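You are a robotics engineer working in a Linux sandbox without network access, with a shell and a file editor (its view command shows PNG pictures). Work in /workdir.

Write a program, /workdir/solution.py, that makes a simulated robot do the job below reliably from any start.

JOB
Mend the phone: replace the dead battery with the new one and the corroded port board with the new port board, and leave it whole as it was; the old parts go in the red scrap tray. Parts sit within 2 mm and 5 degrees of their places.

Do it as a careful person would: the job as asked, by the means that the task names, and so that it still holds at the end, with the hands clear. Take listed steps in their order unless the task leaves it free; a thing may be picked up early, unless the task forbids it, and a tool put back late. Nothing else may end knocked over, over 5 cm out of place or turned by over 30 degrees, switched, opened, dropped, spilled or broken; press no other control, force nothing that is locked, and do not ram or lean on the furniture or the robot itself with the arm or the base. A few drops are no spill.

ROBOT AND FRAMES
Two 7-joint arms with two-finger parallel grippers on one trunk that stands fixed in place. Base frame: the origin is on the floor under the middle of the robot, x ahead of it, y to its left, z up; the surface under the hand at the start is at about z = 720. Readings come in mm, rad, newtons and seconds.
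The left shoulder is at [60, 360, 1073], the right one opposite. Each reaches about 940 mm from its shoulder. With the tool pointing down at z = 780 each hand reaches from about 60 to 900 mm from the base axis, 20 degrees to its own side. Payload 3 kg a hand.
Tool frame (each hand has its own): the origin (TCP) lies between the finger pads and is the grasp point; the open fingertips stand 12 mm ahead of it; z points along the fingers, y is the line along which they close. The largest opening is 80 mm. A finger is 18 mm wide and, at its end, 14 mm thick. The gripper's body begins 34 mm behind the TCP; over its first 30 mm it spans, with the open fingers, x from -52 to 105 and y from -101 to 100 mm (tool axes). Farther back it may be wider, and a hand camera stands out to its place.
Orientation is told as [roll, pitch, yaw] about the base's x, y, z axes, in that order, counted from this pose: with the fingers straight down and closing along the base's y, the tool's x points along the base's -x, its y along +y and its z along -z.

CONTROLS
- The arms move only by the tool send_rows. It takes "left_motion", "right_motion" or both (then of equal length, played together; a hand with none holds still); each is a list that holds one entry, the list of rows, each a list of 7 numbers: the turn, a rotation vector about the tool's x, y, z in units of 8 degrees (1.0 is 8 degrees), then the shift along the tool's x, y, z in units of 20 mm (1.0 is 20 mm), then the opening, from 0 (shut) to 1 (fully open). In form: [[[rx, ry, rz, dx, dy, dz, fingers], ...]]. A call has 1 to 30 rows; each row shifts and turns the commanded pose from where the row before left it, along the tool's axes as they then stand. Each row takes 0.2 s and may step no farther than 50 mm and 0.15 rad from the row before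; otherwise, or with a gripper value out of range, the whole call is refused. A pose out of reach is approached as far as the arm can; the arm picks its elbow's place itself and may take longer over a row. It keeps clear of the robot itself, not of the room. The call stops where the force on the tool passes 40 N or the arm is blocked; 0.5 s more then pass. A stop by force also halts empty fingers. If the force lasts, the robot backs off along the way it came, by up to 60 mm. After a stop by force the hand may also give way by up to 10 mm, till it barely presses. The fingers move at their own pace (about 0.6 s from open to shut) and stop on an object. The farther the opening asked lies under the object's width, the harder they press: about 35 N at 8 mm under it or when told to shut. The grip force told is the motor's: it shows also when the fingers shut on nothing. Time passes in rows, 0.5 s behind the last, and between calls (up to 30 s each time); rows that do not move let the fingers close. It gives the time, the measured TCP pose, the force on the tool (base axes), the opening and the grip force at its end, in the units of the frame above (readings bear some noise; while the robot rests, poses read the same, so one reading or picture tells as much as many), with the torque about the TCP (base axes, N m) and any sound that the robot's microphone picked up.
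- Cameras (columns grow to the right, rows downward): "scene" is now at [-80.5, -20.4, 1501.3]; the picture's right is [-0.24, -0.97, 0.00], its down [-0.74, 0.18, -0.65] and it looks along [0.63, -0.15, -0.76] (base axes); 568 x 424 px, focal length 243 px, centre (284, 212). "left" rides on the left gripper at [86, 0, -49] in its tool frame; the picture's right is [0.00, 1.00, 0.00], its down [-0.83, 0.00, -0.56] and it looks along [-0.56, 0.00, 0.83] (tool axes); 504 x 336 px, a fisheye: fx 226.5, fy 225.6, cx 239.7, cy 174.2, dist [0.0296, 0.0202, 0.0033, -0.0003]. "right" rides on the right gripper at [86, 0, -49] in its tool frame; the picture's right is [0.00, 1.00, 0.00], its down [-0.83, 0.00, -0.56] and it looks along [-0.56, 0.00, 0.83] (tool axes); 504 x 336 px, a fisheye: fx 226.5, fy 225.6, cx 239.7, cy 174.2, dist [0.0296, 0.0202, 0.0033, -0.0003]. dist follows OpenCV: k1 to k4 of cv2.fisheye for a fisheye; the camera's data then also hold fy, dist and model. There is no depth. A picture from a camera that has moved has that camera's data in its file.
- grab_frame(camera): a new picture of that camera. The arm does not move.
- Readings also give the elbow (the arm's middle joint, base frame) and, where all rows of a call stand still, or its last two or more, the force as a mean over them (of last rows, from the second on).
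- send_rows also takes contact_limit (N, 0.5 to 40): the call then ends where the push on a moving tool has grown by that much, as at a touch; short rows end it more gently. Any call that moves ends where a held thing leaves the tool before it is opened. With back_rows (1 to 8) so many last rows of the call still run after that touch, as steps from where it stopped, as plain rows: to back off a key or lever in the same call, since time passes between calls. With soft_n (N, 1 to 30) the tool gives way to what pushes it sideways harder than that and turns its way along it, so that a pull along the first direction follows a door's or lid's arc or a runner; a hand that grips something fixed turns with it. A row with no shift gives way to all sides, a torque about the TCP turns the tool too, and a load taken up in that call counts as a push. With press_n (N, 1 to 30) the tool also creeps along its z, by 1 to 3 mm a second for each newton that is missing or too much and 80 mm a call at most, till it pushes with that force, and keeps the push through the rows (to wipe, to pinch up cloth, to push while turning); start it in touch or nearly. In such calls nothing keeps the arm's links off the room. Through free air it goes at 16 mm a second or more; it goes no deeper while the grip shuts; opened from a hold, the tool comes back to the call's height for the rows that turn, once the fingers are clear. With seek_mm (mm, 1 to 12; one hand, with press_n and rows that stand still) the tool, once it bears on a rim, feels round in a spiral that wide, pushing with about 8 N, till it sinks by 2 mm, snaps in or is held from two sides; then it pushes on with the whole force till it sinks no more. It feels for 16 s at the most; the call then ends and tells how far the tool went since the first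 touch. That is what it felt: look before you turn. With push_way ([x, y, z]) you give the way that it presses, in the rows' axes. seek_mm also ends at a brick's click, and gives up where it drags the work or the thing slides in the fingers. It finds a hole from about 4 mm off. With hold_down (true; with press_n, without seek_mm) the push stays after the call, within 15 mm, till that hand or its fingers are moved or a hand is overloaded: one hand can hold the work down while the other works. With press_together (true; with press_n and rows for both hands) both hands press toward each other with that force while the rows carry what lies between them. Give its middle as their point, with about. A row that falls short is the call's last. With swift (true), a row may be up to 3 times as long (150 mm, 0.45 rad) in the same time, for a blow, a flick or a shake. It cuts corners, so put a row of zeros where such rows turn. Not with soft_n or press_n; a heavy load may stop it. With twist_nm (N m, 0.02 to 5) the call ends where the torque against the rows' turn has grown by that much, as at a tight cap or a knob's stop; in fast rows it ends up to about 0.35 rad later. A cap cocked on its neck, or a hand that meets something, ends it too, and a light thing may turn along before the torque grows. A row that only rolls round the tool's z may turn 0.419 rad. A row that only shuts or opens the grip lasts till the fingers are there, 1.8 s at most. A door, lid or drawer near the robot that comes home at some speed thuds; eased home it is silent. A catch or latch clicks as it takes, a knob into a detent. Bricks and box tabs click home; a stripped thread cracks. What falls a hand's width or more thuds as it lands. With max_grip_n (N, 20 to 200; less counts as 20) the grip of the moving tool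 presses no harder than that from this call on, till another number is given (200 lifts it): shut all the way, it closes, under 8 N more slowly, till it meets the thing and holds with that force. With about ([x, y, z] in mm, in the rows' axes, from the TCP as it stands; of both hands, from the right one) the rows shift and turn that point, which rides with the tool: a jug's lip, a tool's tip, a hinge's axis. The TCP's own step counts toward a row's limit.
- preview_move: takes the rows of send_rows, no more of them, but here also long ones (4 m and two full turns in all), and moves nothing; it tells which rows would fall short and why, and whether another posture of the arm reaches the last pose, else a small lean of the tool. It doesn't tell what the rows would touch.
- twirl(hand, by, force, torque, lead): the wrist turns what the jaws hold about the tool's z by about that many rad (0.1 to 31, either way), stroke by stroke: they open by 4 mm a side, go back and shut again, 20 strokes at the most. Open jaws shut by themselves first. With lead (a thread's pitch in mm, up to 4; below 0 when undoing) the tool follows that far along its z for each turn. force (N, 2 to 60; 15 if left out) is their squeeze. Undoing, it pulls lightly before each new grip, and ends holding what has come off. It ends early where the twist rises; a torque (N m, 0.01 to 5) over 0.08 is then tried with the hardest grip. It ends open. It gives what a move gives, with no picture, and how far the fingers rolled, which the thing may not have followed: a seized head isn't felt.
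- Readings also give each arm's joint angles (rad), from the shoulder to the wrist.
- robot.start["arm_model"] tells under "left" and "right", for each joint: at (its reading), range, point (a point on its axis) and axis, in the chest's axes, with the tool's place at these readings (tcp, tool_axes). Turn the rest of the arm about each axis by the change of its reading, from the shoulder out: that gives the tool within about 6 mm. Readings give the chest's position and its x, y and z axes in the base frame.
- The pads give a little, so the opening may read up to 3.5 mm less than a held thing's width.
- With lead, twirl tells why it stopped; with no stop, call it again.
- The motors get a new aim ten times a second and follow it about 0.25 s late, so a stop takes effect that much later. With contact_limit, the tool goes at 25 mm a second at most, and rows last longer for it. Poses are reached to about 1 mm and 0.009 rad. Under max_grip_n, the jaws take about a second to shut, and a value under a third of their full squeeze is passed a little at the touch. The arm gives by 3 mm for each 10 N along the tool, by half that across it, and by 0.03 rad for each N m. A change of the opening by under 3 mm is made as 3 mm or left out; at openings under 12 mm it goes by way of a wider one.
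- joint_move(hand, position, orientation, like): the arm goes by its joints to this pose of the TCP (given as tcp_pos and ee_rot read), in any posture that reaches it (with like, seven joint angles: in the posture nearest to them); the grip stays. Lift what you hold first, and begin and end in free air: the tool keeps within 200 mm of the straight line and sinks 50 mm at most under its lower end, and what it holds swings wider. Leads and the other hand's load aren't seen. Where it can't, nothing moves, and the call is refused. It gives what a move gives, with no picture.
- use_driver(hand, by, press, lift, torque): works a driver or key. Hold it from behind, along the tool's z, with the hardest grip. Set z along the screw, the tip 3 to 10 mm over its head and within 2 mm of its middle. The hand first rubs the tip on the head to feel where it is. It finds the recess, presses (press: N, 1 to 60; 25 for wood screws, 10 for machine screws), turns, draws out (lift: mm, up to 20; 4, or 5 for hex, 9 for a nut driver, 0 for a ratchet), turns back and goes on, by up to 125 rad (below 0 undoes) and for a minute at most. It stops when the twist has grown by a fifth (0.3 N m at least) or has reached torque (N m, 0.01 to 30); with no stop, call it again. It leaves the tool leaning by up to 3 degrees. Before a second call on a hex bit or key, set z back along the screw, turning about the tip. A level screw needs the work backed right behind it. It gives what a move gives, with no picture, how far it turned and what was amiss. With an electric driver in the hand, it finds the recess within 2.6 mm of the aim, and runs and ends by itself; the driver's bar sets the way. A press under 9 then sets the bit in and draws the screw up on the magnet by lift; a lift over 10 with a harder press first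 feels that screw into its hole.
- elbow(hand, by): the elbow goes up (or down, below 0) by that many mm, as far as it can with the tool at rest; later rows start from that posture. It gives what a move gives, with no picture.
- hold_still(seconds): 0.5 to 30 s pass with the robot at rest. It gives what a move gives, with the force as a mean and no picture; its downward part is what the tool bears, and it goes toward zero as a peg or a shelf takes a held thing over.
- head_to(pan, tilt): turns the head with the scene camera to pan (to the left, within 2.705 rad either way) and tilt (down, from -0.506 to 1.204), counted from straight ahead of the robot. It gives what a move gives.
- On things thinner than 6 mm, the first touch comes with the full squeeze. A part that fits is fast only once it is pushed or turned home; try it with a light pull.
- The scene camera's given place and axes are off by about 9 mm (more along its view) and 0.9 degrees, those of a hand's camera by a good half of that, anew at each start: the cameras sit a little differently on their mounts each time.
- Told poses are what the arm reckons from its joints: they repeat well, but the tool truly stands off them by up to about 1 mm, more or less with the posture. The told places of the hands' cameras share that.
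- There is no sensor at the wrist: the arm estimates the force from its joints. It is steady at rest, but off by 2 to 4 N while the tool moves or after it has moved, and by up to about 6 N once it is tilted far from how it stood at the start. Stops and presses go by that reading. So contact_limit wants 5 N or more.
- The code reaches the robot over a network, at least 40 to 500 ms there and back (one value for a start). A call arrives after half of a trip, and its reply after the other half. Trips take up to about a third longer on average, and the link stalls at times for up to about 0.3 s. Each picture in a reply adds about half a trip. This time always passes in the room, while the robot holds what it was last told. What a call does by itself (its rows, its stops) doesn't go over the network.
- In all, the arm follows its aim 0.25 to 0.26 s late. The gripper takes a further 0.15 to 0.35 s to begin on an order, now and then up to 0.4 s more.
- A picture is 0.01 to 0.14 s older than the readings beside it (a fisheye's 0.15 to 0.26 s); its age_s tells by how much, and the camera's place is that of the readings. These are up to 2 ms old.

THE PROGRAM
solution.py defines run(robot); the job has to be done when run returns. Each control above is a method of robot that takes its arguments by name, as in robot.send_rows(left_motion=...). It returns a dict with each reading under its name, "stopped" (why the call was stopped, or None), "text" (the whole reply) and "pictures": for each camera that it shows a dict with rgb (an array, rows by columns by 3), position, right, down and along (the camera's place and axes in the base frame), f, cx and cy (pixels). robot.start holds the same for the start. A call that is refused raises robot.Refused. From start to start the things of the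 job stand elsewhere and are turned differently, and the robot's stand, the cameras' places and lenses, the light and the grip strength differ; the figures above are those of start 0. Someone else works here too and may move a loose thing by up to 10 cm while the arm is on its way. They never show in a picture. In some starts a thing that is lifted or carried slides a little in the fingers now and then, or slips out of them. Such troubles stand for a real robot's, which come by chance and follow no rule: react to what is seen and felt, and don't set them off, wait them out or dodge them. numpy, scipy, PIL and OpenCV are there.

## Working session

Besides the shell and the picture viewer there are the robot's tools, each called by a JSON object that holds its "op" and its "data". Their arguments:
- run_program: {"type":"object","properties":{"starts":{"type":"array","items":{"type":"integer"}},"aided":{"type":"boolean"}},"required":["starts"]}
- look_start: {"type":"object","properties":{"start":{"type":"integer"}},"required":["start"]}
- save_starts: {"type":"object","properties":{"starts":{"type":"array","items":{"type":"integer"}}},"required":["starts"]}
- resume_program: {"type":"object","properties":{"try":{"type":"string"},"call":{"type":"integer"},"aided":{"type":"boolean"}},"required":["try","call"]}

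Start 0 reads:
t: 0.0
left_tcp_pos: [506.3, 156.6, 1020.6]
left_ee_rot: [0.002, 0.0, 0.0]
left_ft_force: [0.0, 0.0, 0.0]
left_ft_torque: [0.0, 0.0, 0.0]
left_opening: 80.0
left_gripper_force: 0.1
left_joint angles: [0.339, -0.11, 0.089, 2.335, 0.01, 0.916, 0.419]
left_elbow: [101.9, 336.9, 1396.1]
right_tcp_pos: [477.2, -202.0, 1037.3]
right_ee_rot: [-0.002, 0.002, 0.002]
right_ft_force: [0.0, 0.0, 0.0]
right_ft_torque: [0.0, 0.0, 0.0]
right_opening: 80.0
right_gripper_force: 0.0
right_joint angles: [0.195, -0.265, 0.161, 2.45, 0.051, 0.956, 0.321]
right_elbow: [52.9, -348.1, 1398.9]
chest position: [-0.1, -0.1, 1072.8]
chest axes: [[1.0, 0.0, 0.0], [0.0, 1.0, 0.0], [0.0, 0.0, 1.0]]
head pan, tilt: [-0.239, 0.86]
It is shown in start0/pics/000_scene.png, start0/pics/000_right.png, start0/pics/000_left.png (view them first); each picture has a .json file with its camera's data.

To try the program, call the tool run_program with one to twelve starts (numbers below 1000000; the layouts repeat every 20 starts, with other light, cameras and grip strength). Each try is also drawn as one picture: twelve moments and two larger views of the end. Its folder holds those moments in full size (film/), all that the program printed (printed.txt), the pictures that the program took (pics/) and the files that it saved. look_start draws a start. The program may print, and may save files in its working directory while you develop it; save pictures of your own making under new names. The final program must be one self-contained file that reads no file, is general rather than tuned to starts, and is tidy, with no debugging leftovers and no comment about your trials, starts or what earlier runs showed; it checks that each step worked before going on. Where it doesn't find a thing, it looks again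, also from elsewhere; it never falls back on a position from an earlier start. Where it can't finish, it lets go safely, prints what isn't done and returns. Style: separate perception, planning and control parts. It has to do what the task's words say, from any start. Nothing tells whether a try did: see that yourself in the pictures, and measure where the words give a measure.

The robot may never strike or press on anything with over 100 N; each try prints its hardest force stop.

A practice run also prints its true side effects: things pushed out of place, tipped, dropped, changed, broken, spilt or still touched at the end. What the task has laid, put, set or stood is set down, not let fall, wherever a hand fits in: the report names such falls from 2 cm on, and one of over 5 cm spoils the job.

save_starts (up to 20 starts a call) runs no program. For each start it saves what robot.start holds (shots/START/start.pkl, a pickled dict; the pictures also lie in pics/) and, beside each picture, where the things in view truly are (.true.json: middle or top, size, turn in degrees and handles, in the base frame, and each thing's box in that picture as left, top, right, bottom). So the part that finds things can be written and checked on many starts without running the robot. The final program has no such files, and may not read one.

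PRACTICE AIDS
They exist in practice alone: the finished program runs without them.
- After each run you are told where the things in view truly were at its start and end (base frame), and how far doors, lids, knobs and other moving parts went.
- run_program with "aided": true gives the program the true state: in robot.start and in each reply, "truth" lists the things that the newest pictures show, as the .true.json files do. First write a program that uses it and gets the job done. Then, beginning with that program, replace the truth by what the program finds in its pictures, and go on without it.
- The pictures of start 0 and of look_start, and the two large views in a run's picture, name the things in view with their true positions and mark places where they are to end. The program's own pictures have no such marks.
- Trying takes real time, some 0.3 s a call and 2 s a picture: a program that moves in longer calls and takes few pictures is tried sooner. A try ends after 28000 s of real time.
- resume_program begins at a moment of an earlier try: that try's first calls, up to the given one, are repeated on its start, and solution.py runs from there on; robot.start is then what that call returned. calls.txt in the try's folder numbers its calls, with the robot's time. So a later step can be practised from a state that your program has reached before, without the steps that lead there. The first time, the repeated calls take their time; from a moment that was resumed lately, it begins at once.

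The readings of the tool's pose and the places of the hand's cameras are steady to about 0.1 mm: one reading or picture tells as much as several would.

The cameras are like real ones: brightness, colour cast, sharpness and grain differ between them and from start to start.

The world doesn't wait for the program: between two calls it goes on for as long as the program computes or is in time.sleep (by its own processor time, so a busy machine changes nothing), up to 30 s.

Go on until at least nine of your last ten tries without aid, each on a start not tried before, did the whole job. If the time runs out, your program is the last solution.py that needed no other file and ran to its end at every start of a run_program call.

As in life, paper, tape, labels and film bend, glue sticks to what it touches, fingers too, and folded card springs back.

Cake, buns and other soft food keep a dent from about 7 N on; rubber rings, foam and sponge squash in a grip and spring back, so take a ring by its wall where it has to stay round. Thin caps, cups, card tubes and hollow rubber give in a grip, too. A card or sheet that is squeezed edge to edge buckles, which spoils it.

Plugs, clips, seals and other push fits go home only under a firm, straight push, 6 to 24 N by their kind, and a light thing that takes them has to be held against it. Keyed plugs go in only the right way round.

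```bash
cd /workdir; ls -laR . | head -60; cat start0/pics/*.json; nproc; free -g; python3 -V
```

```text
.:
total 16
drwxr-xr-x  4 agent agent 4096 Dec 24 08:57 .
drwxr-xr-x 22 root  root  4096 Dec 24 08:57 ..
drwxr-xr-x  2 agent agent 4096 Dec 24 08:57 pics
drwxr-xr-x  3 agent agent 4096 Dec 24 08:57 start0

./pics:
total 8
drwxr-xr-x 2 agent agent 4096 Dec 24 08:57 .
drwxr-xr-x 4 agent agent 4096 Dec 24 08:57 ..

./start0:
total 12
drwxr-xr-x 3 agent agent 4096 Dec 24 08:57 .
drwxr-xr-x 4 agent agent 4096 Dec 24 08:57 ..
drwxr-xr-x 2 agent agent 4096 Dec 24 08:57 pics

./start0/pics:
total 868
drwxr-xr-x 2 agent agent   4096 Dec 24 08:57 .
drwxr-xr-x 3 agent agent   4096 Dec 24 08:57 ..
-rw-r--r-- 1 agent agent    269 Jan  1  1970 000_left.json
-rw-r--r-- 1 agent agent 251190 Jan  1  1970 000_left.png
-rw-r--r-- 1 agent agent    270 Jan  1  1970 000_right.json
-rw-r--r-- 1 agent agent 268514 Jan  1  1970 000_right.png
-rw-r--r-- 1 agent agent    197 Jan  1  1970 000_scene.json
-rw-r--r-- 1 agent agent 341571 Jan  1  1970 000_scene.png
{"position": [420.8, 156.5, 1069.5], "right": [0.0006, 1.0, 0.0007], "down": [0.8273, -0.0009, 0.5617], "along": [0.5617, 0.0002, -0.8273], "f": 226.5, "cx": 239.7, "cy": 174.2, "fy": 225.6, "dist": [0.0296, 0.0202, 0.0033, -0.0003], "model": "fisheye", "age_s": 0.201}{"position": [392.1, -199.8, 1085.8], "right": [-0.0022, 1.0, -0.0019], "down": [0.828, 0.0029, 0.5608], "along": [0.5608, -0.0003, -0.828], "f": 226.5, "cx": 239.7, "cy": 174.2, "fy": 225.6, "dist": [0.0296, 0.0202, 0.0033, -0.0003], "model": "fisheye", "age_s": 0.206}{"position": [-80.5, -20.4, 1501.3], "right": [-0.2376, -0.9714, 0.0], "down": [-0.7367, 0.1802, -0.6518], "along": [0.6331, -0.1549, -0.7584], "f": 243.0, "cx": 284.0, "cy": 212.0, "age_s": 0.106}2
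               total        used        free      shared  buff/cache   available
Mem:               3           0           3           0           0           3
Swap:              0           0           0
Python 3.13.15
```

View /workdir/start0/pics/000_scene.png

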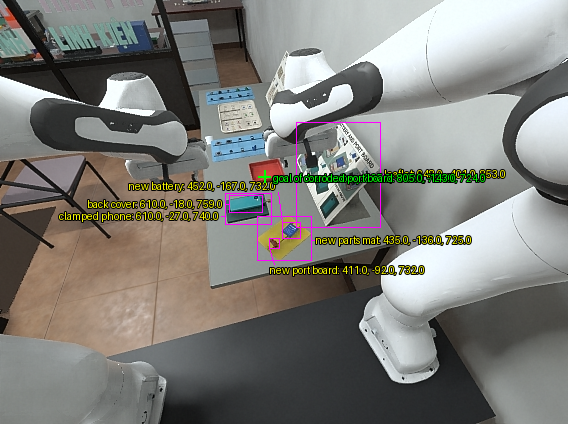

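View /workdir/start0/pics/000_right.png

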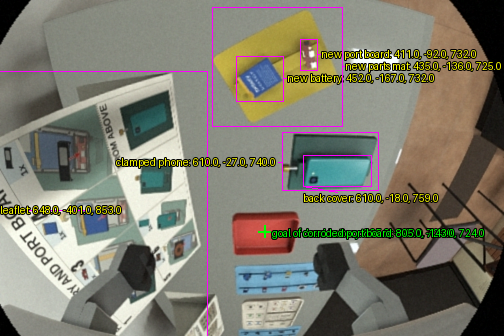

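View /workdir/start0/pics/000_left.png

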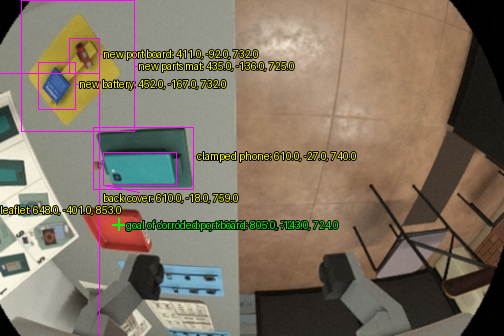

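{"op": "save_starts", "data": {"starts": [0,1,2,3,4,5,6,7,8,9,10,11,12,13,14,15,16,17,18,19]}}

```text
shots/0: start.pkl, pics/000_scene.true.json, pics/000_right.true.json, pics/000_left.true.json
shots/1: start.pkl, pics/000_scene.true.json, pics/000_right.true.json, pics/000_left.true.json
shots/2: start.pkl, pics/000_scene.true.json, pics/000_right.true.json, pics/000_left.true.json
shots/3: start.pkl, pics/000_scene.true.json, pics/000_right.true.json, pics/000_left.true.json
shots/4: start.pkl, pics/000_scene.true.json, pics/000_right.true.json, pics/000_left.true.json
shots/5: start.pkl, pics/000_scene.true.json, pics/000_right.true.json, pics/000_left.true.json
shots/6: start.pkl, pics/000_scene.true.json, pics/000_right.true.json, pics/000_left.true.json
shots/7: start.pkl, pics/000_scene.true.json, pics/000_right.true.json, pics/000_left.true.json
shots/8: start.pkl, pics/000_scene.true.json, pics/000_right.true.json, pics/000_left.true.json
shots/9: start.pkl, pics/000_scene.true.json, pics/000_right.true.json, pics/000_left.true.json
shots/10: start.pkl, pics/000_scene.true.json, pics/000_right.true.json, pics/000_left.true.json
shots/11: start.pkl, pics/000_scene.true.json, pics/000_right.true.json, pics/000_left.true.json
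shots/12: start.pkl, pics/000_scene.true.json, pics/000_right.true.json, pics/000_left.true.json
shots/13: start.pkl, pics/000_scene.true.json, pics/000_right.true.json, pics/000_left.true.json
shots/14: start.pkl, pics/000_scene.true.json, pics/000_right.true.json, pics/000_left.true.json
shots/15: start.pkl, pics/000_scene.true.json, pics/000_right.true.json, pics/000_left.true.json
shots/16: start.pkl, pics/000_scene.true.json, pics/000_right.true.json, pics/000_left.true.json
shots/17: start.pkl, pics/000_scene.true.json, pics/000_right.true.json, pics/000_left.true.json
shots/18: start.pkl, pics/000_scene.true.json, pics/000_right.true.json, pics/000_left.true.json
shots/19: start.pkl, pics/000_scene.true.json, pics/000_right.true.json, pics/000_left.true.json
```

{"op": "look_start", "data": {"start": 1}}

```text
t: 0.0
left_tcp_pos: [405.2, 68.0, 1071.7]
left_ee_rot: [0.0, 0.0, 0.001]
left_ft_force: [0.0, 0.0, 0.0]
left_ft_torque: [0.0, 0.0, 0.0]
left_opening: 80.0
left_gripper_force: 0.1
left_joint angles: [0.56, -0.288, 0.134, 2.379, 0.044, 1.049, 0.67]
left_elbow: [45.1, 357.2, 1398.9]
right_tcp_pos: [505.9, -325.9, 1001.5]
right_ee_rot: [-0.001, 0.0, 0.002]
right_ft_force: [0.0, 0.0, 0.0]
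right_ft_torque: [0.0, 0.0, 0.0]
right_opening: 80.0
right_gripper_force: 0.0
right_joint angles: [-0.003, -0.208, 0.08, 2.496, 0.019, 0.853, 0.061]
right_elbow: [76.1, -353.0, 1398.9]
chest position: [-0.1, 0.0, 1073.0]
chest axes: [[1.0, 0.0004, 0.0], [-0.0004, 1.0, 0.0], [0.0, 0.0, 1.0]]
head pan, tilt: [-0.19, 0.874]
pictures: runs/002_start1/pics/000_scene.png, runs/002_start1/pics/000_right.png, runs/002_start1/pics/000_left.png
```

```bash
cd /workdir; cat shots/0/pics/000_right.true.json; echo; cat shots/0/pics/000_scene.true.json; echo; python3 -c "
import pickle
d=pickle.load(open('shots/0/start.pkl','rb'))
for k,v in d.items():
    if k!='pictures': print(k,':',v)
print({k:{a:b for a,b in v.items() if a!='rgb'} for k,v in d['pictures'].items()})
"
```

```text
{"time_s": 0.0, "things": [{"name": "new port board", "centre": [411.0, -92.0, 732.0], "size": [44.0, 19.0, 3.0], "yaw": -160.0, "tilt": 0, "foot_top_z": [730.0, 733.0], "box": [300, 39, 317, 70]}, {"name": "new battery", "centre": [452.0, -167.0, 732.0], "size": [44.0, 58.0, 5.0], "yaw": -145.0, "tilt": 0, "foot_top_z": [730.0, 735.0], "box": [236, 56, 283, 101]}, {"name": "back cover", "centre": [610.0, -18.0, 759.0], "size": [60.0, 126.0, 9.0], "yaw": -180.0, "tilt": 0, "foot_top_z": [755.0, 764.0], "box": [303, 155, 371, 186]}, {"name": "red scrap tray", "top": [805.0, -143.0, 724.0], "size": [124.0, 144.0], "yaw": -180.0}, {"name": "new parts mat", "centre": [435.0, -136.0, 725.0], "size": [130.0, 170.0, 10.0], "yaw": -151.0, "tilt": 0, "foot_top_z": [720.0, 730.0], "box": [212, 7, 342, 126]}, {"name": "leaflet", "centre": [648.0, -401.0, 853.0], "size": [420.0, 193.0, 265.0], "yaw": -180.0, "tilt": 0, "foot_top_z": [720.0, 985.0], "box": [-33, 71, 207, 347]}, {"name": "clamped phone", "centre": [610.0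, -27.0, 740.0], "size": [120.0, 188.0, 40.0], "yaw": -180.0, "tilt": 0, "foot_top_z": [720.0, 760.0], "box": [282, 132, 378, 190]}]}
{"time_s": 0.0, "things": [{"name": "new port board", "centre": [411.0, -92.0, 732.0], "size": [44.0, 19.0, 3.0], "yaw": -160.0, "tilt": 0, "foot_top_z": [730.0, 733.0], "box": [269, 238, 279, 248]}, {"name": "new battery", "centre": [452.0, -167.0, 732.0], "size": [44.0, 58.0, 5.0], "yaw": -145.0, "tilt": 0, "foot_top_z": [730.0, 735.0], "box": [282, 222, 300, 238]}, {"name": "back cover", "centre": [610.0, -18.0, 759.0], "size": [60.0, 126.0, 9.0], "yaw": -180.0, "tilt": 0, "foot_top_z": [755.0, 764.0], "box": [229, 195, 262, 212]}, {"name": "red scrap tray", "top": [805.0, -143.0, 724.0], "size": [124.0, 144.0], "yaw": -180.0}, {"name": "new parts mat", "centre": [435.0, -136.0, 725.0], "size": [130.0, 170.0, 10.0], "yaw": -151.0, "tilt": 0, "foot_top_z": [720.0, 730.0], "box": [257, 216, 311, 260]}, {"name": "leaflet", "centre": [648.0, -401.0, 853.0], "size": [420.0, 193.0, 265.0], "yaw": -180.0, "tilt": 0, "foot_top_z": [720.0, 985.0], "box": [296, 122, 380, 227]}, {"name": "clamped phone", "centre": [610.0, -27.0, 740.0], "size": [120.0, 188.0, 40.0], "yaw": -180.0, "tilt": 0, "foot_top_z": [720.0, 760.0], "box": [225, 193, 271, 224]}]}
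stopped : None
text : t: 0.0
left_tcp_pos: [506.3, 156.6, 1020.6]
left_ee_rot: [0.002, 0.0, 0.0]
left_ft_force: [0.0, 0.0, 0.0]
left_ft_torque: [0.0, 0.0, 0.0]
left_opening: 80.0
left_gripper_force: 0.1
left_joint angles: [0.339, -0.11, 0.089, 2.335, 0.01, 0.916, 0.419]
left_elbow: [101.9, 336.9, 1396.1]
right_tcp_pos: [477.2, -202.0, 1037.3]
right_ee_rot: [-0.002, 0.002, 0.002]
right_ft_force: [0.0, 0.0, 0.0]
right_ft_torque: [0.0, 0.0, 0.0]
right_opening: 80.0
right_gripper_force: 0.0
right_joint angles: [0.195, -0.265, 0.161, 2.45, 0.051, 0.956, 0.321]
right_elbow: [52.9, -348.1, 1398.9]
chest position: [-0.1, -0.1, 1072.8]
chest axes: [[1.0, 0.0, 0.0], [0.0, 1.0, 0.0], [0.0, 0.0, 1.0]]
head pan, tilt: [-0.239, 0.86]
t : 0.0
left_tcp_pos : [506.3, 156.6, 1020.6]
left_ee_rot : [0.002, 0.0, 0.0]
left_ft_force : [0.0, 0.0, 0.0]
left_ft_torque : [0.0, 0.0, 0.0]
left_opening : 80.0
left_gripper_force : 0.1
left_joint angles : [0.339, -0.11, 0.089, 2.335, 0.01, 0.916, 0.419]
left_elbow : [101.9, 336.9, 1396.1]
right_tcp_pos : [477.2, -202.0, 1037.3]
right_ee_rot : [-0.002, 0.002, 0.002]
right_ft_force : [0.0, 0.0, 0.0]
right_ft_torque : [0.0, 0.0, 0.0]
right_opening : 80.0
right_gripper_force : 0.0
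right_joint angles : [0.195, -0.265, 0.161, 2.45, 0.051, 0.956, 0.321]
right_elbow : [52.9, -348.1, 1398.9]
chest position : [-0.1, -0.1, 1072.8]
chest axes : [[1.0, 0.0, 0.0], [0.0, 1.0, 0.0], [0.0, 0.0, 1.0]]
head pan, tilt : [-0.239, 0.86]
arm_model : {'left': {'at': [0.33807, -0.10908, 0.08884, 2.33473, 0.011, 0.9156, 0.41905], 'range': [[-2.86234, 2.86234], [-1.72788, 1.72788], [-2.86234, 2.86234], [0.10472, 3.03687], [-2.86234, 2.86234], [-0.57596, 3.12414], [-3.64774, 2.07694]], 'point': [[60.0, 360.0, 0.0], [60.0, 360.0, 0.0], [27.5, 371.4, 314.1], [102.2, 337.4, 323.1], [425.8, 192.2, 154.5], [425.8, 192.2, 154.5], [506.2, 156.4, 47.5]], 'axis': [[0.0, 0.0, -1.0], [0.3316, 0.9434, 0.0], [0.1028, -0.0361, -0.9941], [0.4136, 0.9104, 0.0097], [-0.7244, 0.3226, 0.6093], [0.4075, 0.9132, 0.001], [-0.0004, -0.0009, 1.0]], 'slides': [False, False, False, False, False, False, False], 'tcp': [506.3, 156.5, -52.5], 'tool_axes': [[-1.0, 0.0007, -0.0004], [0.0007, 1.0, 0.0009], [0.0004, 0.0009, -1.0]]}, 'right': {'at': [0.196, -0.26616, 0.16127, 2.45062, 0.05027, 0.95574, 0.32079], 'range': [[-2.86234, 2.86234], [-1.72788, 1.72788], [-2.86234, 2.86234], [0.10472, 3.03687], [-2.86234, 2.86234], [-0.57596, 3.12414], [-3.64774, 2.07694]], 'point': [[60.0, -360.0, 0.0], [60.0, -360.0, 0.0], [-21.5, -376.2, 304.9], [53.0, -347.9, 326.3], [394.1, -229.7, 171.6], [394.1, -229.7, 171.6], [477.4, -202.0, 64.4]], 'axis': [[0.0, 0.0, 1.0], [-0.1948, 0.9808, 0.0], [-0.2579, -0.0512, 0.9648], [-0.3442, 0.9379, -0.0422], [0.7741, 0.2581, -0.578], [-0.317, 0.9484, -0.0012], [-0.0009, -0.0015, -1.0]], 'slides': [False, False, False, False, False, False, False], 'tcp': [477.3, -202.1, -35.6], 'tool_axes': [[-1.0, -0.0018, 0.0009], [-0.0018, 1.0, -0.0015], [-0.0009, -0.0015, -1.0]]}}
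{'scene': {'position': array([ -80.5,  -20.4, 1501.3]), 'right': array([-0.2376, -0.9714,  0.    ]), 'down': array([-0.7367,  0.1802, -0.6518]), 'along': array([ 0.6331, -0.1549, -0.7584]), 'f': 243.0, 'cx': 284.0, 'cy': 212.0, 'age_s': 0.106}, 'right': {'position': array([ 392.1, -199.8, 1085.8]), 'right': array([-0.0022,  1.    , -0.0019]), 'down': array([0.828 , 0.0029, 0.5608]), 'along': array([ 5.608e-01, -3.000e-04, -8.280e-01]), 'f': 226.5, 'cx': 239.7, 'cy': 174.2, 'fy': 225.6, 'dist': array([ 0.0296,  0.0202,  0.0033, -0.0003]), 'model': 'fisheye', 'age_s': 0.206}, 'left': {'position': array([ 420.8,  156.5, 1069.5]), 'right': array([6.e-04, 1.e+00, 7.e-04]), 'down': array([ 0.8273, -0.0009,  0.5617]), 'along': array([ 5.617e-01,  2.000e-04, -8.273e-01]), 'f': 226.5, 'cx': 239.7, 'cy': 174.2, 'fy': 225.6, 'dist': array([ 0.0296,  0.0202,  0.0033, -0.0003]), 'model': 'fisheye', 'age_s': 0.201}}
```

View /workdir/runs/002_start1/pics/000_scene.png

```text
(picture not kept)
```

```bash
cd /workdir; cat > /tmp/l.py <<'E'
import json,pickle
for s in range(20):
    th={}
    for c in ['scene','left','right']:
        for t in json.load(open(f'shots/{s}/pics/000_{c}.true.json'))['things']:
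            th[t['name']]=t
    d=pickle.load(open(f'shots/{s}/start.pkl','rb'))
    print(s,d['left_tcp_pos'],d['right_tcp_pos'],d['head pan, tilt'],d['chest position'],d['chest axes'][0], [ (p['f'],p['cx'],p['cy']) for p in d['pictures'].values()])
    for n in sorted(th):
        t=th[n]; print('    ',n,t.get('centre',t.get('top')),t['size'],t['yaw'],t.get('foot_top_z'))
E
python3 /tmp/l.py
```

```text
0 [506.3, 156.6, 1020.6] [477.2, -202.0, 1037.3] [-0.239, 0.86] [-0.1, -0.1, 1072.8] [1.0, 0.0, 0.0] [(243.0, 284.0, 212.0), (226.5, 239.7, 174.2), (226.5, 239.7, 174.2)]
     back cover [610.0, -18.0, 759.0] [60.0, 126.0, 9.0] -180.0 [755.0, 764.0]
     clamped phone [610.0, -27.0, 740.0] [120.0, 188.0, 40.0] -180.0 [720.0, 760.0]
     leaflet [648.0, -401.0, 853.0] [420.0, 193.0, 265.0] -180.0 [720.0, 985.0]
     new battery [452.0, -167.0, 732.0] [44.0, 58.0, 5.0] -145.0 [730.0, 735.0]
     new parts mat [435.0, -136.0, 725.0] [130.0, 170.0, 10.0] -151.0 [720.0, 730.0]
     new port board [411.0, -92.0, 732.0] [44.0, 19.0, 3.0] -160.0 [730.0, 733.0]
     red scrap tray [805.0, -143.0, 724.0] [124.0, 144.0] -180.0 None
1 [405.2, 68.0, 1071.7] [505.9, -325.9, 1001.5] [-0.19, 0.874] [-0.1, 0.0, 1073.0] [1.0, 0.0004, 0.0] [(240.9, 284.0, 212.0), (226.5, 239.7, 174.2), (226.5, 239.7, 174.2)]
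     back cover [560.0, -118.0, 759.0] [60.0, 126.0, 9.0] -180.0 [755.0, 764.0]
     clamped phone [560.0, -127.0, 740.0] [120.0, 188.0, 40.0] -180.0 [720.0, 760.0]
     leaflet [489.0, -457.0, 853.0] [420.0, 193.0, 265.0] -180.0 [720.0, 985.0]
     new battery [355.0, -257.0, 732.0] [44.0, 58.0, 5.0] 168.0 [730.0, 735.0]
     new parts mat [366.0, -224.0, 725.0] [130.0, 170.0, 10.0] 162.0 [720.0, 730.0]
     new port board [382.0, -177.0, 732.0] [44.0, 19.0, 3.0] 153.0 [730.0, 733.0]
     red scrap tray [755.0, -243.0, 734.0] [130.0, 150.0, 28.0] -180.0 [720.0, 748.0]
2 [578.8, 244.7, 973.4] [586.1, -335.7, 1049.2] [-0.03, 0.888] [0.1, 0.2, 1073.0] [1.0, 0.0004, 0.0] [(254.0, 284.0, 212.0), (226.5, 239.7, 174.2), (226.5, 239.7, 174.2)]
     back cover [560.0, -18.0, 759.0] [60.0, 126.0, 9.0] -180.0 [755.0, 764.0]
     clamped phone [560.0, -27.0, 740.0] [120.0, 188.0, 40.0] -180.0 [720.0, 760.0]
     leaflet [534.0, -376.0, 853.0] [420.0, 193.0, 265.0] -168.0 [720.0, 985.0]
     new battery [374.0, -92.0, 732.0] [44.0, 58.0, 5.0] -177.0 [730.0, 735.0]
     new parts mat [376.0, -57.0, 725.0] [130.0, 170.0, 10.0] 177.0 [720.0, 730.0]
     new port board [379.0, -7.0, 732.0] [44.0, 19.0, 3.0] 168.0 [730.0, 733.0]
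     red scrap tray [755.0, -143.0, 734.0] [130.0, 150.0, 28.0] -180.0 [720.0, 748.0]
3 [637.6, 237.4, 992.1] [456.1, -290.7, 1046.7] [-0.007, 0.892] [-0.1, 0.0, 1073.0] [1.0, 0.0004, 0.0] [(261.6, 284.0, 212.0), (226.5, 239.7, 174.2), (226.5, 239.7, 174.2)]
     back cover [560.0, -18.0, 759.0] [60.0, 126.0, 9.0] -180.0 [755.0, 764.0]
     camera bezel [960.0, 68.0, 731.0] [32.0, 32.0, 3.0] -168.0 [730.0, 733.0]
     clamped phone [560.0, -27.0, 740.0] [120.0, 188.0, 40.0] -180.0 [720.0, 760.0]
     leaflet [619.0, -359.0, 853.0] [420.0, 193.0, 265.0] 177.0 [720.0, 985.0]
     new battery [405.0, -157.0, 732.0] [44.0, 58.0, 5.0] -165.0 [730.0, 735.0]
     new parts mat [399.0, -123.0, 725.0] [130.0, 170.0, 10.0] -171.0 [720.0, 730.0]
     new port board [391.0, -73.0, 732.0] [44.0, 19.0, 3.0] 180.0 [730.0, 733.0]
     red scrap tray [755.0, -143.0, 724.0] [124.0, 144.0] -180.0 None
4 [606.2, 154.2, 1034.4] [498.9, -301.6, 998.7] [-0.141, 0.866] [0.0, 0.0, 1073.1] [1.0, 0.0004, 0.0] [(252.7, 284.0, 212.0), (226.5, 239.7, 174.2), (226.5, 239.7, 174.2)]
     back cover [560.0, -68.0, 759.0] [60.0, 126.0, 9.0] -180.0 [755.0, 764.0]
     clamped phone [560.0, -77.0, 740.0] [120.0, 188.0, 40.0] -180.0 [720.0, 760.0]
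     leaflet [663.0, -445.0, 853.0] [420.0, 193.0, 265.0] -179.0 [720.0, 985.0]
     new battery [409.0, -269.0, 732.0] [44.0, 58.0, 5.0] -174.0 [730.0, 735.0]
     new parts mat [408.0, -234.0, 725.0] [130.0, 170.0, 10.0] -180.0 [720.0, 730.0]
     new port board [408.0, -184.0, 732.0] [44.0, 19.0, 3.0] 171.0 [730.0, 733.0]
     red scrap tray [755.0, -193.0, 734.0] [130.0, 150.0, 28.0] -180.0 [720.0, 748.0]
5 [515.0, 128.4, 971.0] [551.3, -258.1, 980.8] [-0.056, 0.82] [0.2, 0.0, 1072.7] [1.0, 0.0004, 0.0] [(211.6, 284.0, 212.0), (226.5, 239.7, 174.2), (226.5, 239.7, 174.2)]
     back cover [660.0, -18.0, 759.0] [60.0, 126.0, 9.0] -180.0 [755.0, 764.0]
     clamped phone [660.0, -27.0, 740.0] [120.0, 188.0, 40.0] -180.0 [720.0, 760.0]
     leaflet [764.0, -398.0, 853.0] [420.0, 193.0, 265.0] 180.0 [720.0, 985.0]
     new battery [465.0, -207.0, 732.0] [44.0, 58.0, 5.0] 157.0 [730.0, 735.0]
     new parts mat [482.0, -177.0, 725.0] [130.0, 170.0, 10.0] 151.0 [720.0, 730.0]
     new port board [507.0, -133.0, 732.0] [44.0, 19.0, 3.0] 142.0 [730.0, 733.0]
     red scrap tray [855.0, -143.0, 734.0] [130.0, 150.0, 28.0] -180.0 [720.0, 748.0]
6 [635.5, 191.1, 1021.9] [585.1, -254.2, 1064.6] [-0.016, 0.892] [0.0, -0.0, 1073.1] [1.0, 0.0004, 0.0] [(228.5, 284.0, 212.0), (226.5, 239.7, 174.2), (226.5, 239.7, 174.2)]
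     back cover [560.0, -18.0, 759.0] [60.0, 126.0, 9.0] -180.0 [755.0, 764.0]
     clamped phone [560.0, -27.0, 740.0] [120.0, 188.0, 40.0] -180.0 [720.0, 760.0]
     leaflet [635.0, -395.0, 853.0] [420.0, 193.0, 265.0] -171.0 [720.0, 985.0]
     new battery [358.0, -54.0, 732.0] [44.0, 58.0, 5.0] 179.0 [730.0, 735.0]
     new port board [368.0, 31.0, 732.0] [44.0, 19.0, 3.0] 164.0 [730.0, 733.0]
     red scrap tray [755.0, -143.0, 734.0] [130.0, 150.0, 28.0] -180.0 [720.0, 748.0]
7 [579.2, 262.5, 996.0] [534.6, -234.9, 994.6] [0.079, 0.726] [-0.2, 0.1, 1073.1] [1.0, -0.0004, 0.0] [(229.4, 284.0, 212.0), (226.5, 239.7, 174.2), (226.5, 239.7, 174.2)]
     back cover [718.0, 60.0, 759.0] [60.0, 126.0, 9.0] -90.0 [755.0, 764.0]
     camera bezel [695.0, 551.0, 731.0] [32.0, 32.0, 3.0] 77.0 [730.0, 733.0]
     camera module [698.0, 459.0, 734.0] [14.0, 14.0, 8.0] 105.0 [730.0, 738.0]
     charge port board [883.0, 458.0, 732.0] [44.0, 23.0, 3.0] -107.0 [730.0, 733.0]
     clamped phone [727.0, 60.0, 740.0] [120.0, 188.0, 40.0] -90.0 [720.0, 760.0]
     dual sim holder [756.0, 552.0, 731.0] [36.0, 15.0, 2.0] -92.0 [730.0, 732.0]
     new battery [780.0, -130.0, 732.0] [44.0, 58.0, 5.0] -70.0 [730.0, 735.0]
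     new parts mat [746.0, -138.0, 725.0] [130.0, 170.0, 10.0] -76.0 [720.0, 730.0]
     new port board [698.0, -151.0, 732.0] [44.0, 19.0, 3.0] -85.0 [730.0, 733.0]
     red scrap tray [843.0, 255.0, 734.0] [130.0, 150.0, 28.0] -90.0 [720.0, 748.0]
     ribbed drying mat [758.0, 505.0, 725.0] [190.0, 320.0, 10.0] -90.0 [720.0, 730.0]
8 [531.5, 194.6, 1069.1] [595.9, -279.3, 965.9] [-0.03, 0.846] [0.0, -0.1, 1073.0] [1.0, 0.0004, 0.0] [(258.2, 284.0, 212.0), (226.5, 239.7, 174.2), (226.5, 239.7, 174.2)]
     back cover [610.0, -18.0, 759.0] [60.0, 126.0, 9.0] -180.0 [755.0, 764.0]
     clamped phone [610.0, -27.0, 740.0] [120.0, 188.0, 40.0] -180.0 [720.0, 760.0]
     leaflet [542.0, -364.0, 853.0] [420.0, 193.0, 265.0] -173.0 [720.0, 985.0]
     new battery [442.0, -169.0, 732.0] [44.0, 58.0, 5.0] -165.0 [730.0, 735.0]
     new parts mat [436.0, -134.0, 725.0] [130.0, 170.0, 10.0] -171.0 [720.0, 730.0]
     new port board [429.0, -85.0, 732.0] [44.0, 19.0, 3.0] 180.0 [730.0, 733.0]
     red scrap tray [805.0, -143.0, 734.0] [130.0, 150.0, 28.0] -180.0 [720.0, 748.0]
9 [482.8, 184.5, 1069.2] [514.6, -250.3, 1037.9] [-0.236, 0.915] [-0.1, -0.0, 1072.9] [1.0, 0.0004, 0.0] [(265.0, 284.0, 212.0), (226.5, 239.7, 174.2), (226.5, 239.7, 174.2)]
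     back cover [560.0, -18.0, 759.0] [60.0, 126.0, 9.0] -180.0 [755.0, 764.0]
     clamped phone [560.0, -27.0, 740.0] [120.0, 188.0, 40.0] -180.0 [720.0, 760.0]
     leaflet [531.0, -390.0, 853.0] [420.0, 193.0, 265.0] -170.0 [720.0, 985.0]
     new battery [342.0, -136.0, 732.0] [44.0, 58.0, 5.0] -177.0 [730.0, 735.0]
     new parts mat [344.0, -101.0, 725.0] [130.0, 170.0, 10.0] 177.0 [720.0, 730.0]
     new port board [347.0, -51.0, 732.0] [44.0, 19.0, 3.0] 168.0 [730.0, 733.0]
     red scrap tray [755.0, -143.0, 734.0] [130.0, 150.0, 28.0] -180.0 [720.0, 748.0]
10 [629.0, 185.8, 1031.2] [439.5, -268.1, 1016.9] [-0.199, 0.806] [0.0, -0.0, 1073.0] [1.0, 0.0004, 0.0] [(243.9, 284.0, 212.0), (226.5, 239.7, 174.2), (226.5, 239.7, 174.2)]
     back cover [660.0, -118.0, 759.0] [60.0, 126.0, 9.0] -180.0 [755.0, 764.0]
     clamped phone [660.0, -127.0, 740.0] [120.0, 188.0, 40.0] -180.0 [720.0, 760.0]
     leaflet [723.0, -439.0, 853.0] [420.0, 193.0, 265.0] 180.0 [720.0, 985.0]
     new battery [479.0, -232.0, 732.0] [44.0, 58.0, 5.0] -160.0 [730.0, 735.0]
     new parts mat [471.0, -198.0, 725.0] [130.0, 170.0, 10.0] -166.0 [720.0, 730.0]
     new port board [459.0, -149.0, 732.0] [44.0, 19.0, 3.0] -175.0 [730.0, 733.0]
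     red scrap tray [855.0, -243.0, 724.0] [124.0, 144.0] -180.0 None
11 [612.9, 203.5, 1027.3] [542.2, -303.2, 1062.2] [-0.548, 0.991] [-0.1, 0.2, 1073.2] [1.0, 0.0, 0.0] [(241.4, 284.0, 212.0), (226.5, 239.7, 174.2), (226.5, 239.7, 174.2)]
     back cover [560.0, -68.0, 759.0] [60.0, 126.0, 9.0] -180.0 [755.0, 764.0]
     clamped phone [560.0, -77.0, 740.0] [120.0, 188.0, 40.0] -180.0 [720.0, 760.0]
     leaflet [511.0, -397.0, 853.0] [420.0, 193.0, 265.0] -179.0 [720.0, 985.0]
     new battery [363.0, -135.0, 732.0] [44.0, 58.0, 5.0] 175.0 [730.0, 735.0]
     new parts mat [369.0, -100.0, 725.0] [130.0, 170.0, 10.0] 169.0 [720.0, 730.0]
     new port board [379.0, -51.0, 732.0] [44.0, 19.0, 3.0] 160.0 [730.0, 733.0]
     red scrap tray [755.0, -193.0, 734.0] [130.0, 150.0, 28.0] -180.0 [720.0, 748.0]
12 [605.1, 161.6, 1051.1] [563.3, -303.5, 1015.2] [-0.188, 0.841] [0.2, 0.1, 1072.9] [1.0, 0.0004, 0.0] [(251.5, 284.0, 212.0), (226.5, 239.7, 174.2), (226.5, 239.7, 174.2)]
     back cover [560.0, -18.0, 759.0] [60.0, 126.0, 9.0] -180.0 [755.0, 764.0]
     clamped phone [560.0, -27.0, 740.0] [120.0, 188.0, 40.0] -180.0 [720.0, 760.0]
     leaflet [491.0, -389.0, 853.0] [420.0, 193.0, 265.0] -180.0 [720.0, 985.0]
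     new battery [394.0, -156.0, 732.0] [44.0, 58.0, 5.0] -177.0 [730.0, 735.0]
     new parts mat [396.0, -121.0, 725.0] [130.0, 170.0, 10.0] 177.0 [720.0, 730.0]
     new port board [398.0, -71.0, 732.0] [44.0, 19.0, 3.0] 168.0 [730.0, 733.0]
     red scrap tray [755.0, -143.0, 734.0] [130.0, 150.0, 28.0] -180.0 [720.0, 748.0]
13 [520.8, 204.2, 1033.2] [563.4, -305.9, 1039.2] [-0.014, 0.918] [-0.0, 0.0, 1072.9] [1.0, 0.0, 0.0] [(253.7, 284.0, 212.0), (226.5, 239.7, 174.2), (226.5, 239.7, 174.2)]
     back cover [560.0, -18.0, 759.0] [60.0, 126.0, 9.0] -180.0 [755.0, 764.0]
     clamped phone [560.0, -27.0, 740.0] [120.0, 188.0, 40.0] -180.0 [720.0, 760.0]
     leaflet [578.0, -410.0, 853.0] [420.0, 193.0, 265.0] 176.0 [720.0, 985.0]
     new battery [361.0, -128.0, 732.0] [44.0, 58.0, 5.0] -175.0 [730.0, 735.0]
     new parts mat [361.0, -93.0, 725.0] [130.0, 170.0, 10.0] 179.0 [720.0, 730.0]
     new port board [362.0, -43.0, 732.0] [44.0, 19.0, 3.0] 170.0 [730.0, 733.0]
     red scrap tray [755.0, -143.0, 734.0] [130.0, 150.0, 28.0] -180.0 [720.0, 748.0]
14 [544.3, 261.5, 1036.3] [537.0, -220.9, 1028.9] [-0.11, 0.843] [-0.1, -0.1, 1073.0] [1.0, 0.0004, 0.0] [(257.6, 284.0, 212.0), (226.5, 239.7, 174.2), (226.5, 239.7, 174.2)]
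     back cover [610.0, -18.0, 759.0] [60.0, 126.0, 9.0] -180.0 [755.0, 764.0]
     clamped phone [610.0, -27.0, 740.0] [120.0, 188.0, 40.0] -180.0 [720.0, 760.0]
     leaflet [572.0, -348.0, 853.0] [420.0, 193.0, 265.0] 175.0 [720.0, 985.0]
     new battery [436.0, -61.0, 732.0] [44.0, 58.0, 5.0] -170.0 [730.0, 735.0]
     new parts mat [434.0, -26.0, 725.0] [130.0, 170.0, 10.0] -176.0 [720.0, 730.0]
     new port board [431.0, 24.0, 732.0] [44.0, 19.0, 3.0] 175.0 [730.0, 733.0]
     red scrap tray [805.0, -143.0, 734.0] [130.0, 150.0, 28.0] -180.0 [720.0, 748.0]
15 [659.2, 189.3, 985.5] [467.9, -214.3, 989.2] [-0.031, 0.901] [-0.1, -0.1, 1073.0] [1.0, 0.0, 0.0] [(213.5, 284.0, 212.0), (226.5, 239.7, 174.2), (226.5, 239.7, 174.2)]
     back cover [560.0, -18.0, 759.0] [60.0, 126.0, 9.0] -180.0 [755.0, 764.0]
     camera bezel [960.0, 67.0, 731.0] [32.0, 32.0, 3.0] -168.0 [730.0, 733.0]
     camera module [959.0, 2.0, 734.0] [14.0, 14.0, 8.0] 15.0 [730.0, 738.0]
     clamped phone [560.0, -27.0, 740.0] [120.0, 188.0, 40.0] -180.0 [720.0, 760.0]
     leaflet [580.0, -379.0, 853.0] [420.0, 193.0, 265.0] -179.0 [720.0, 985.0]
     new battery [375.0, -136.0, 732.0] [44.0, 58.0, 5.0] 178.0 [730.0, 735.0]
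     new parts mat [380.0, -101.0, 725.0] [130.0, 170.0, 10.0] 172.0 [720.0, 730.0]
     new port board [388.0, -52.0, 732.0] [44.0, 19.0, 3.0] 163.0 [730.0, 733.0]
     red scrap tray [755.0, -143.0, 734.0] [130.0, 150.0, 28.0] -180.0 [720.0, 748.0]
16 [407.0, 54.4, 1058.6] [458.8, -392.6, 998.2] [-0.293, 0.848] [-0.1, 0.1, 1072.9] [1.0, 0.0004, 0.0] [(218.7, 284.0, 212.0), (226.5, 239.7, 174.2), (226.5, 239.7, 174.2)]
     back cover [560.0, -118.0, 759.0] [60.0, 126.0, 9.0] -180.0 [755.0, 764.0]
     clamped phone [560.0, -127.0, 740.0] [120.0, 188.0, 40.0] -180.0 [720.0, 760.0]
     leaflet [658.0, -503.0, 853.0] [420.0, 193.0, 265.0] 177.0 [720.0, 985.0]
     new battery [388.0, -289.0, 732.0] [44.0, 58.0, 5.0] 176.0 [730.0, 735.0]
     new parts mat [394.0, -254.0, 725.0] [130.0, 170.0, 10.0] 170.0 [720.0, 730.0]
     new port board [403.0, -205.0, 732.0] [44.0, 19.0, 3.0] 161.0 [730.0, 733.0]
     red scrap tray [755.0, -243.0, 734.0] [130.0, 150.0, 28.0] -180.0 [720.0, 748.0]
17 [569.4, 191.3, 987.7] [498.9, -361.1, 1053.7] [-0.18, 0.878] [0.0, 0.2, 1073.1] [1.0, 0.0004, 0.0] [(222.1, 284.0, 212.0), (226.5, 239.7, 174.2), (226.5, 239.7, 174.2)]
     back cover [560.0, -68.0, 759.0] [60.0, 126.0, 9.0] -180.0 [755.0, 764.0]
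     clamped phone [560.0, -77.0, 740.0] [120.0, 188.0, 40.0] -180.0 [720.0, 760.0]
     leaflet [508.0, -437.0, 853.0] [420.0, 193.0, 265.0] 176.0 [720.0, 985.0]
     new battery [377.0, -138.0, 732.0] [44.0, 58.0, 5.0] -160.0 [730.0, 735.0]
     new parts mat [368.0, -104.0, 725.0] [130.0, 170.0, 10.0] -166.0 [720.0, 730.0]
     new port board [355.0, -55.0, 732.0] [44.0, 19.0, 3.0] -175.0 [730.0, 733.0]
     red scrap tray [755.0, -193.0, 734.0] [130.0, 150.0, 28.0] -180.0 [720.0, 748.0]
18 [565.6, 158.4, 1073.6] [573.5, -307.6, 1069.5] [0.213, 1.072] [0.1, 0.2, 1073.1] [1.0, 0.0004, 0.0] [(252.4, 284.0, 212.0), (226.5, 239.7, 174.2), (226.5, 239.7, 174.2)]
     back cover [560.0, -18.0, 759.0] [60.0, 126.0, 9.0] -180.0 [755.0, 764.0]
     clamped phone [560.0, -27.0, 740.0] [120.0, 188.0, 40.0] -180.0 [720.0, 760.0]
     leaflet [638.0, -393.0, 853.0] [420.0, 193.0, 265.0] -172.0 [720.0, 985.0]
     new battery [342.0, -174.0, 732.0] [44.0, 58.0, 5.0] 180.0 [730.0, 735.0]
     new parts mat [346.0, -139.0, 725.0] [130.0, 170.0, 10.0] 174.0 [720.0, 730.0]
     new port board [351.0, -89.0, 732.0] [44.0, 19.0, 3.0] 165.0 [730.0, 733.0]
     red scrap tray [755.0, -143.0, 734.0] [130.0, 150.0, 28.0] -180.0 [720.0, 748.0]
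19 [659.2, 223.3, 1067.4] [517.6, -312.0, 1067.4] [-0.171, 0.88] [0.0, -0.2, 1072.9] [1.0, 0.0004, 0.0] [(231.8, 284.0, 212.0), (226.5, 239.7, 174.2), (226.5, 239.7, 174.2)]
     back cover [560.0, -68.0, 759.0] [60.0, 126.0, 9.0] -180.0 [755.0, 764.0]
     clamped phone [560.0, -77.0, 740.0] [120.0, 188.0, 40.0] -180.0 [720.0, 760.0]
     leaflet [543.0, -420.0, 853.0] [420.0, 193.0, 265.0] -180.0 [720.0, 985.0]
     new battery [364.0, -125.0, 732.0] [44.0, 58.0, 5.0] 162.0 [730.0, 735.0]
     new parts mat [379.0, -93.0, 725.0] [130.0, 170.0, 10.0] 156.0 [720.0, 730.0]
     new port board [399.0, -47.0, 732.0] [44.0, 19.0, 3.0] 147.0 [730.0, 733.0]
     red scrap tray [755.0, -193.0, 734.0] [130.0, 150.0, 28.0] -180.0 [720.0, 748.0]
```

```bash
cd /workdir; mkdir -p my; python3 -c "
import pickle,numpy as np
from PIL import Image
ims=[pickle.load(open(f'shots/{s}/start.pkl','rb'))['pictures']['right']['rgb'] for s in range(20)]
Image.fromarray(np.vstack([np.hstack(ims[i*4:i*4+4]) for i in range(5)])).save('my/right_all.png')
ims=[pickle.load(open(f'shots/{s}/start.pkl','rb'))['pictures']['scene']['rgb'][60:340,130:450] for s in range(20)]
Image.fromarray(np.vstack([np.hstack(ims[i*5:i*5+5]) for i in range(4)])).save('my/scene_all.png')
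"
```

```text
(no output)
```

View /workdir/my/scene_all.png

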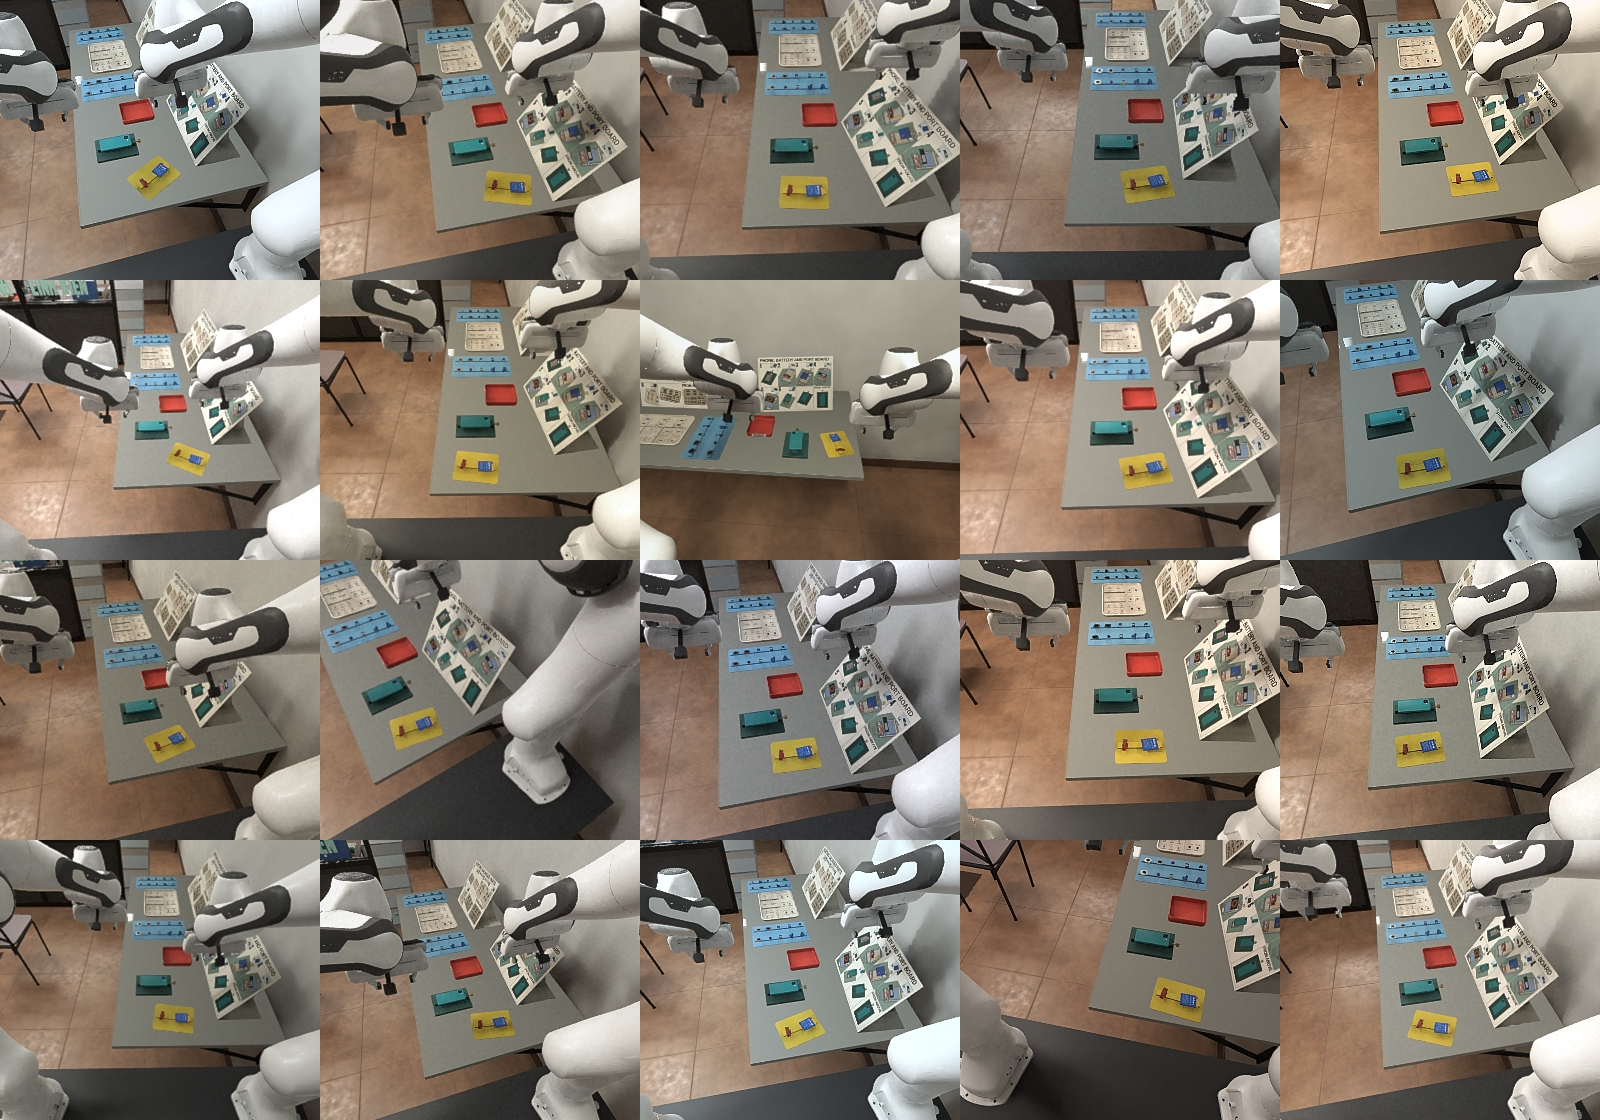

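```bash
cd /workdir; mkdir -p dev; cat > dev/base.py <<'E'
import numpy as np, cv2, pickle, time
from scipy.spatial.transform import Rotation as Rot
R0=np.diag([-1.,1,-1])
def rpy2R(e): return Rot.from_euler('xyz',e).as_matrix()@R0
def R2rpy(R): return Rot.from_matrix(R@R0).as_euler('xyz')
def down(yaw,pitch=0,roll=0): return rpy2R(np.radians([roll,pitch,yaw]))
CAM=np.array([86.,0,-49])
class Arm:
    def __init__(s,robot,hand):
        s.r=robot; s.h=hand; s.upd(robot.start); s.g=min(1,s.open/80); s.n=0
    def upd(s,d):
        s.d=d; h=s.h
        s.p=np.array(d[h+'_tcp_pos'],float); s.R=rpy2R(d[h+'_ee_rot']); s.open=d[h+'_opening']; s.f=np.array(d[h+'_ft_force']); return d
    def rows(s,p,R,g,step=40,turn=0.14,hold=0):
        p=np.array(p,float)
        rv=Rot.from_matrix(s.R.T@R).as_rotvec()
        n=max(1,int(np.ceil(max(np.linalg.norm(p-s.p)/step,np.linalg.norm(rv)/turn))))
        out=[];Rc=s.R
        for i in range(n):
            out.append([*(np.degrees(rv/n)/8),*(Rc.T@(p-s.p)/n/20),g]); Rc=Rc@Rot.from_rotvec(rv/n).as_matrix()
        out+=[[0]*6+[g]]*hold
        return [[float(x) for x in r] for r in out]
    def send(s,rows,**k):
        for i in range(0,len(rows),30):
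            d=s.upd(s.r.send_rows(**{s.h+'_motion':[rows[i:i+30]]},**k))
            if d['stopped']: print('STOP',d['stopped']); break
        return d
    def go(s,p=None,R=None,g=None,step=40,hold=0,turn=0.14,**k):
        if g is not None: s.g=g/80
        p=s.p if p is None else p; R=s.R if R is None else R
        d=s.send(s.rows(p,R,s.g,step,turn,hold),**k)
        print('go t=%.1f'%d['t'],np.round(p,1),'->',s.p,'rot',np.degrees(d[s.h+'_ee_rot']).round(1),'open',s.open,'gf',d[s.h+'_gripper_force'],'F',s.f,'T',d[s.h+'_ft_torque'])
        return d
    def pic(s,name,cam=None):
        cam=cam or s.h
        d=s.r.grab_frame(camera=cam); s.upd(d)
        P=dict(d['pictures'][cam]); P['tcp']=s.p; P['R']=s.R; P['truth']=d.get('truth'); P['open']=s.open
        pickle.dump(P,open(name+'.pkl','wb')); return P
E
cat > dev/e1.py <<'E'
def run(robot):
    a=Arm(robot,'right')
    print(robot.start.get('truth'))
    R=down(-90,-25)
    d=a.go([600,-200,1000],R)
    print(d['text']); print(d.keys(), d['pictures'].keys())
    k=0
    cam=np.array([648,-190,950.]); a.go(cam-R@CAM,R,hold=2); a.pic('leaf_all')
    for z,y in ((965,-305),(865,-255)):
        for x in (510,600,690,780):
            cam=np.array([x,y,z]); a.go(cam-R@CAM,R,hold=2); a.pic('leaf%d'%k); k+=1
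    a.go([600,-100,950],down(0))
    for nm,c in (('phone',[610,-18,764]),('bat',[452,-167,735]),('port',[411,-92,733])):
        for yaw in (0,-90):
            R=down(yaw,20)
            a.go(np.array(c)+[0,0,100],R)
            a.go(np.array(c)+[0,0,50]+Rot.from_euler('z',yaw,degrees=True).apply([30,0,0]),R,hold=2); P=a.pic(nm+str(yaw)); print(P['truth'])
            a.go(np.array(c)+[0,0,100],R)
E
cat dev/base.py dev/e1.py > solution.py
```

```text
(no output)
```

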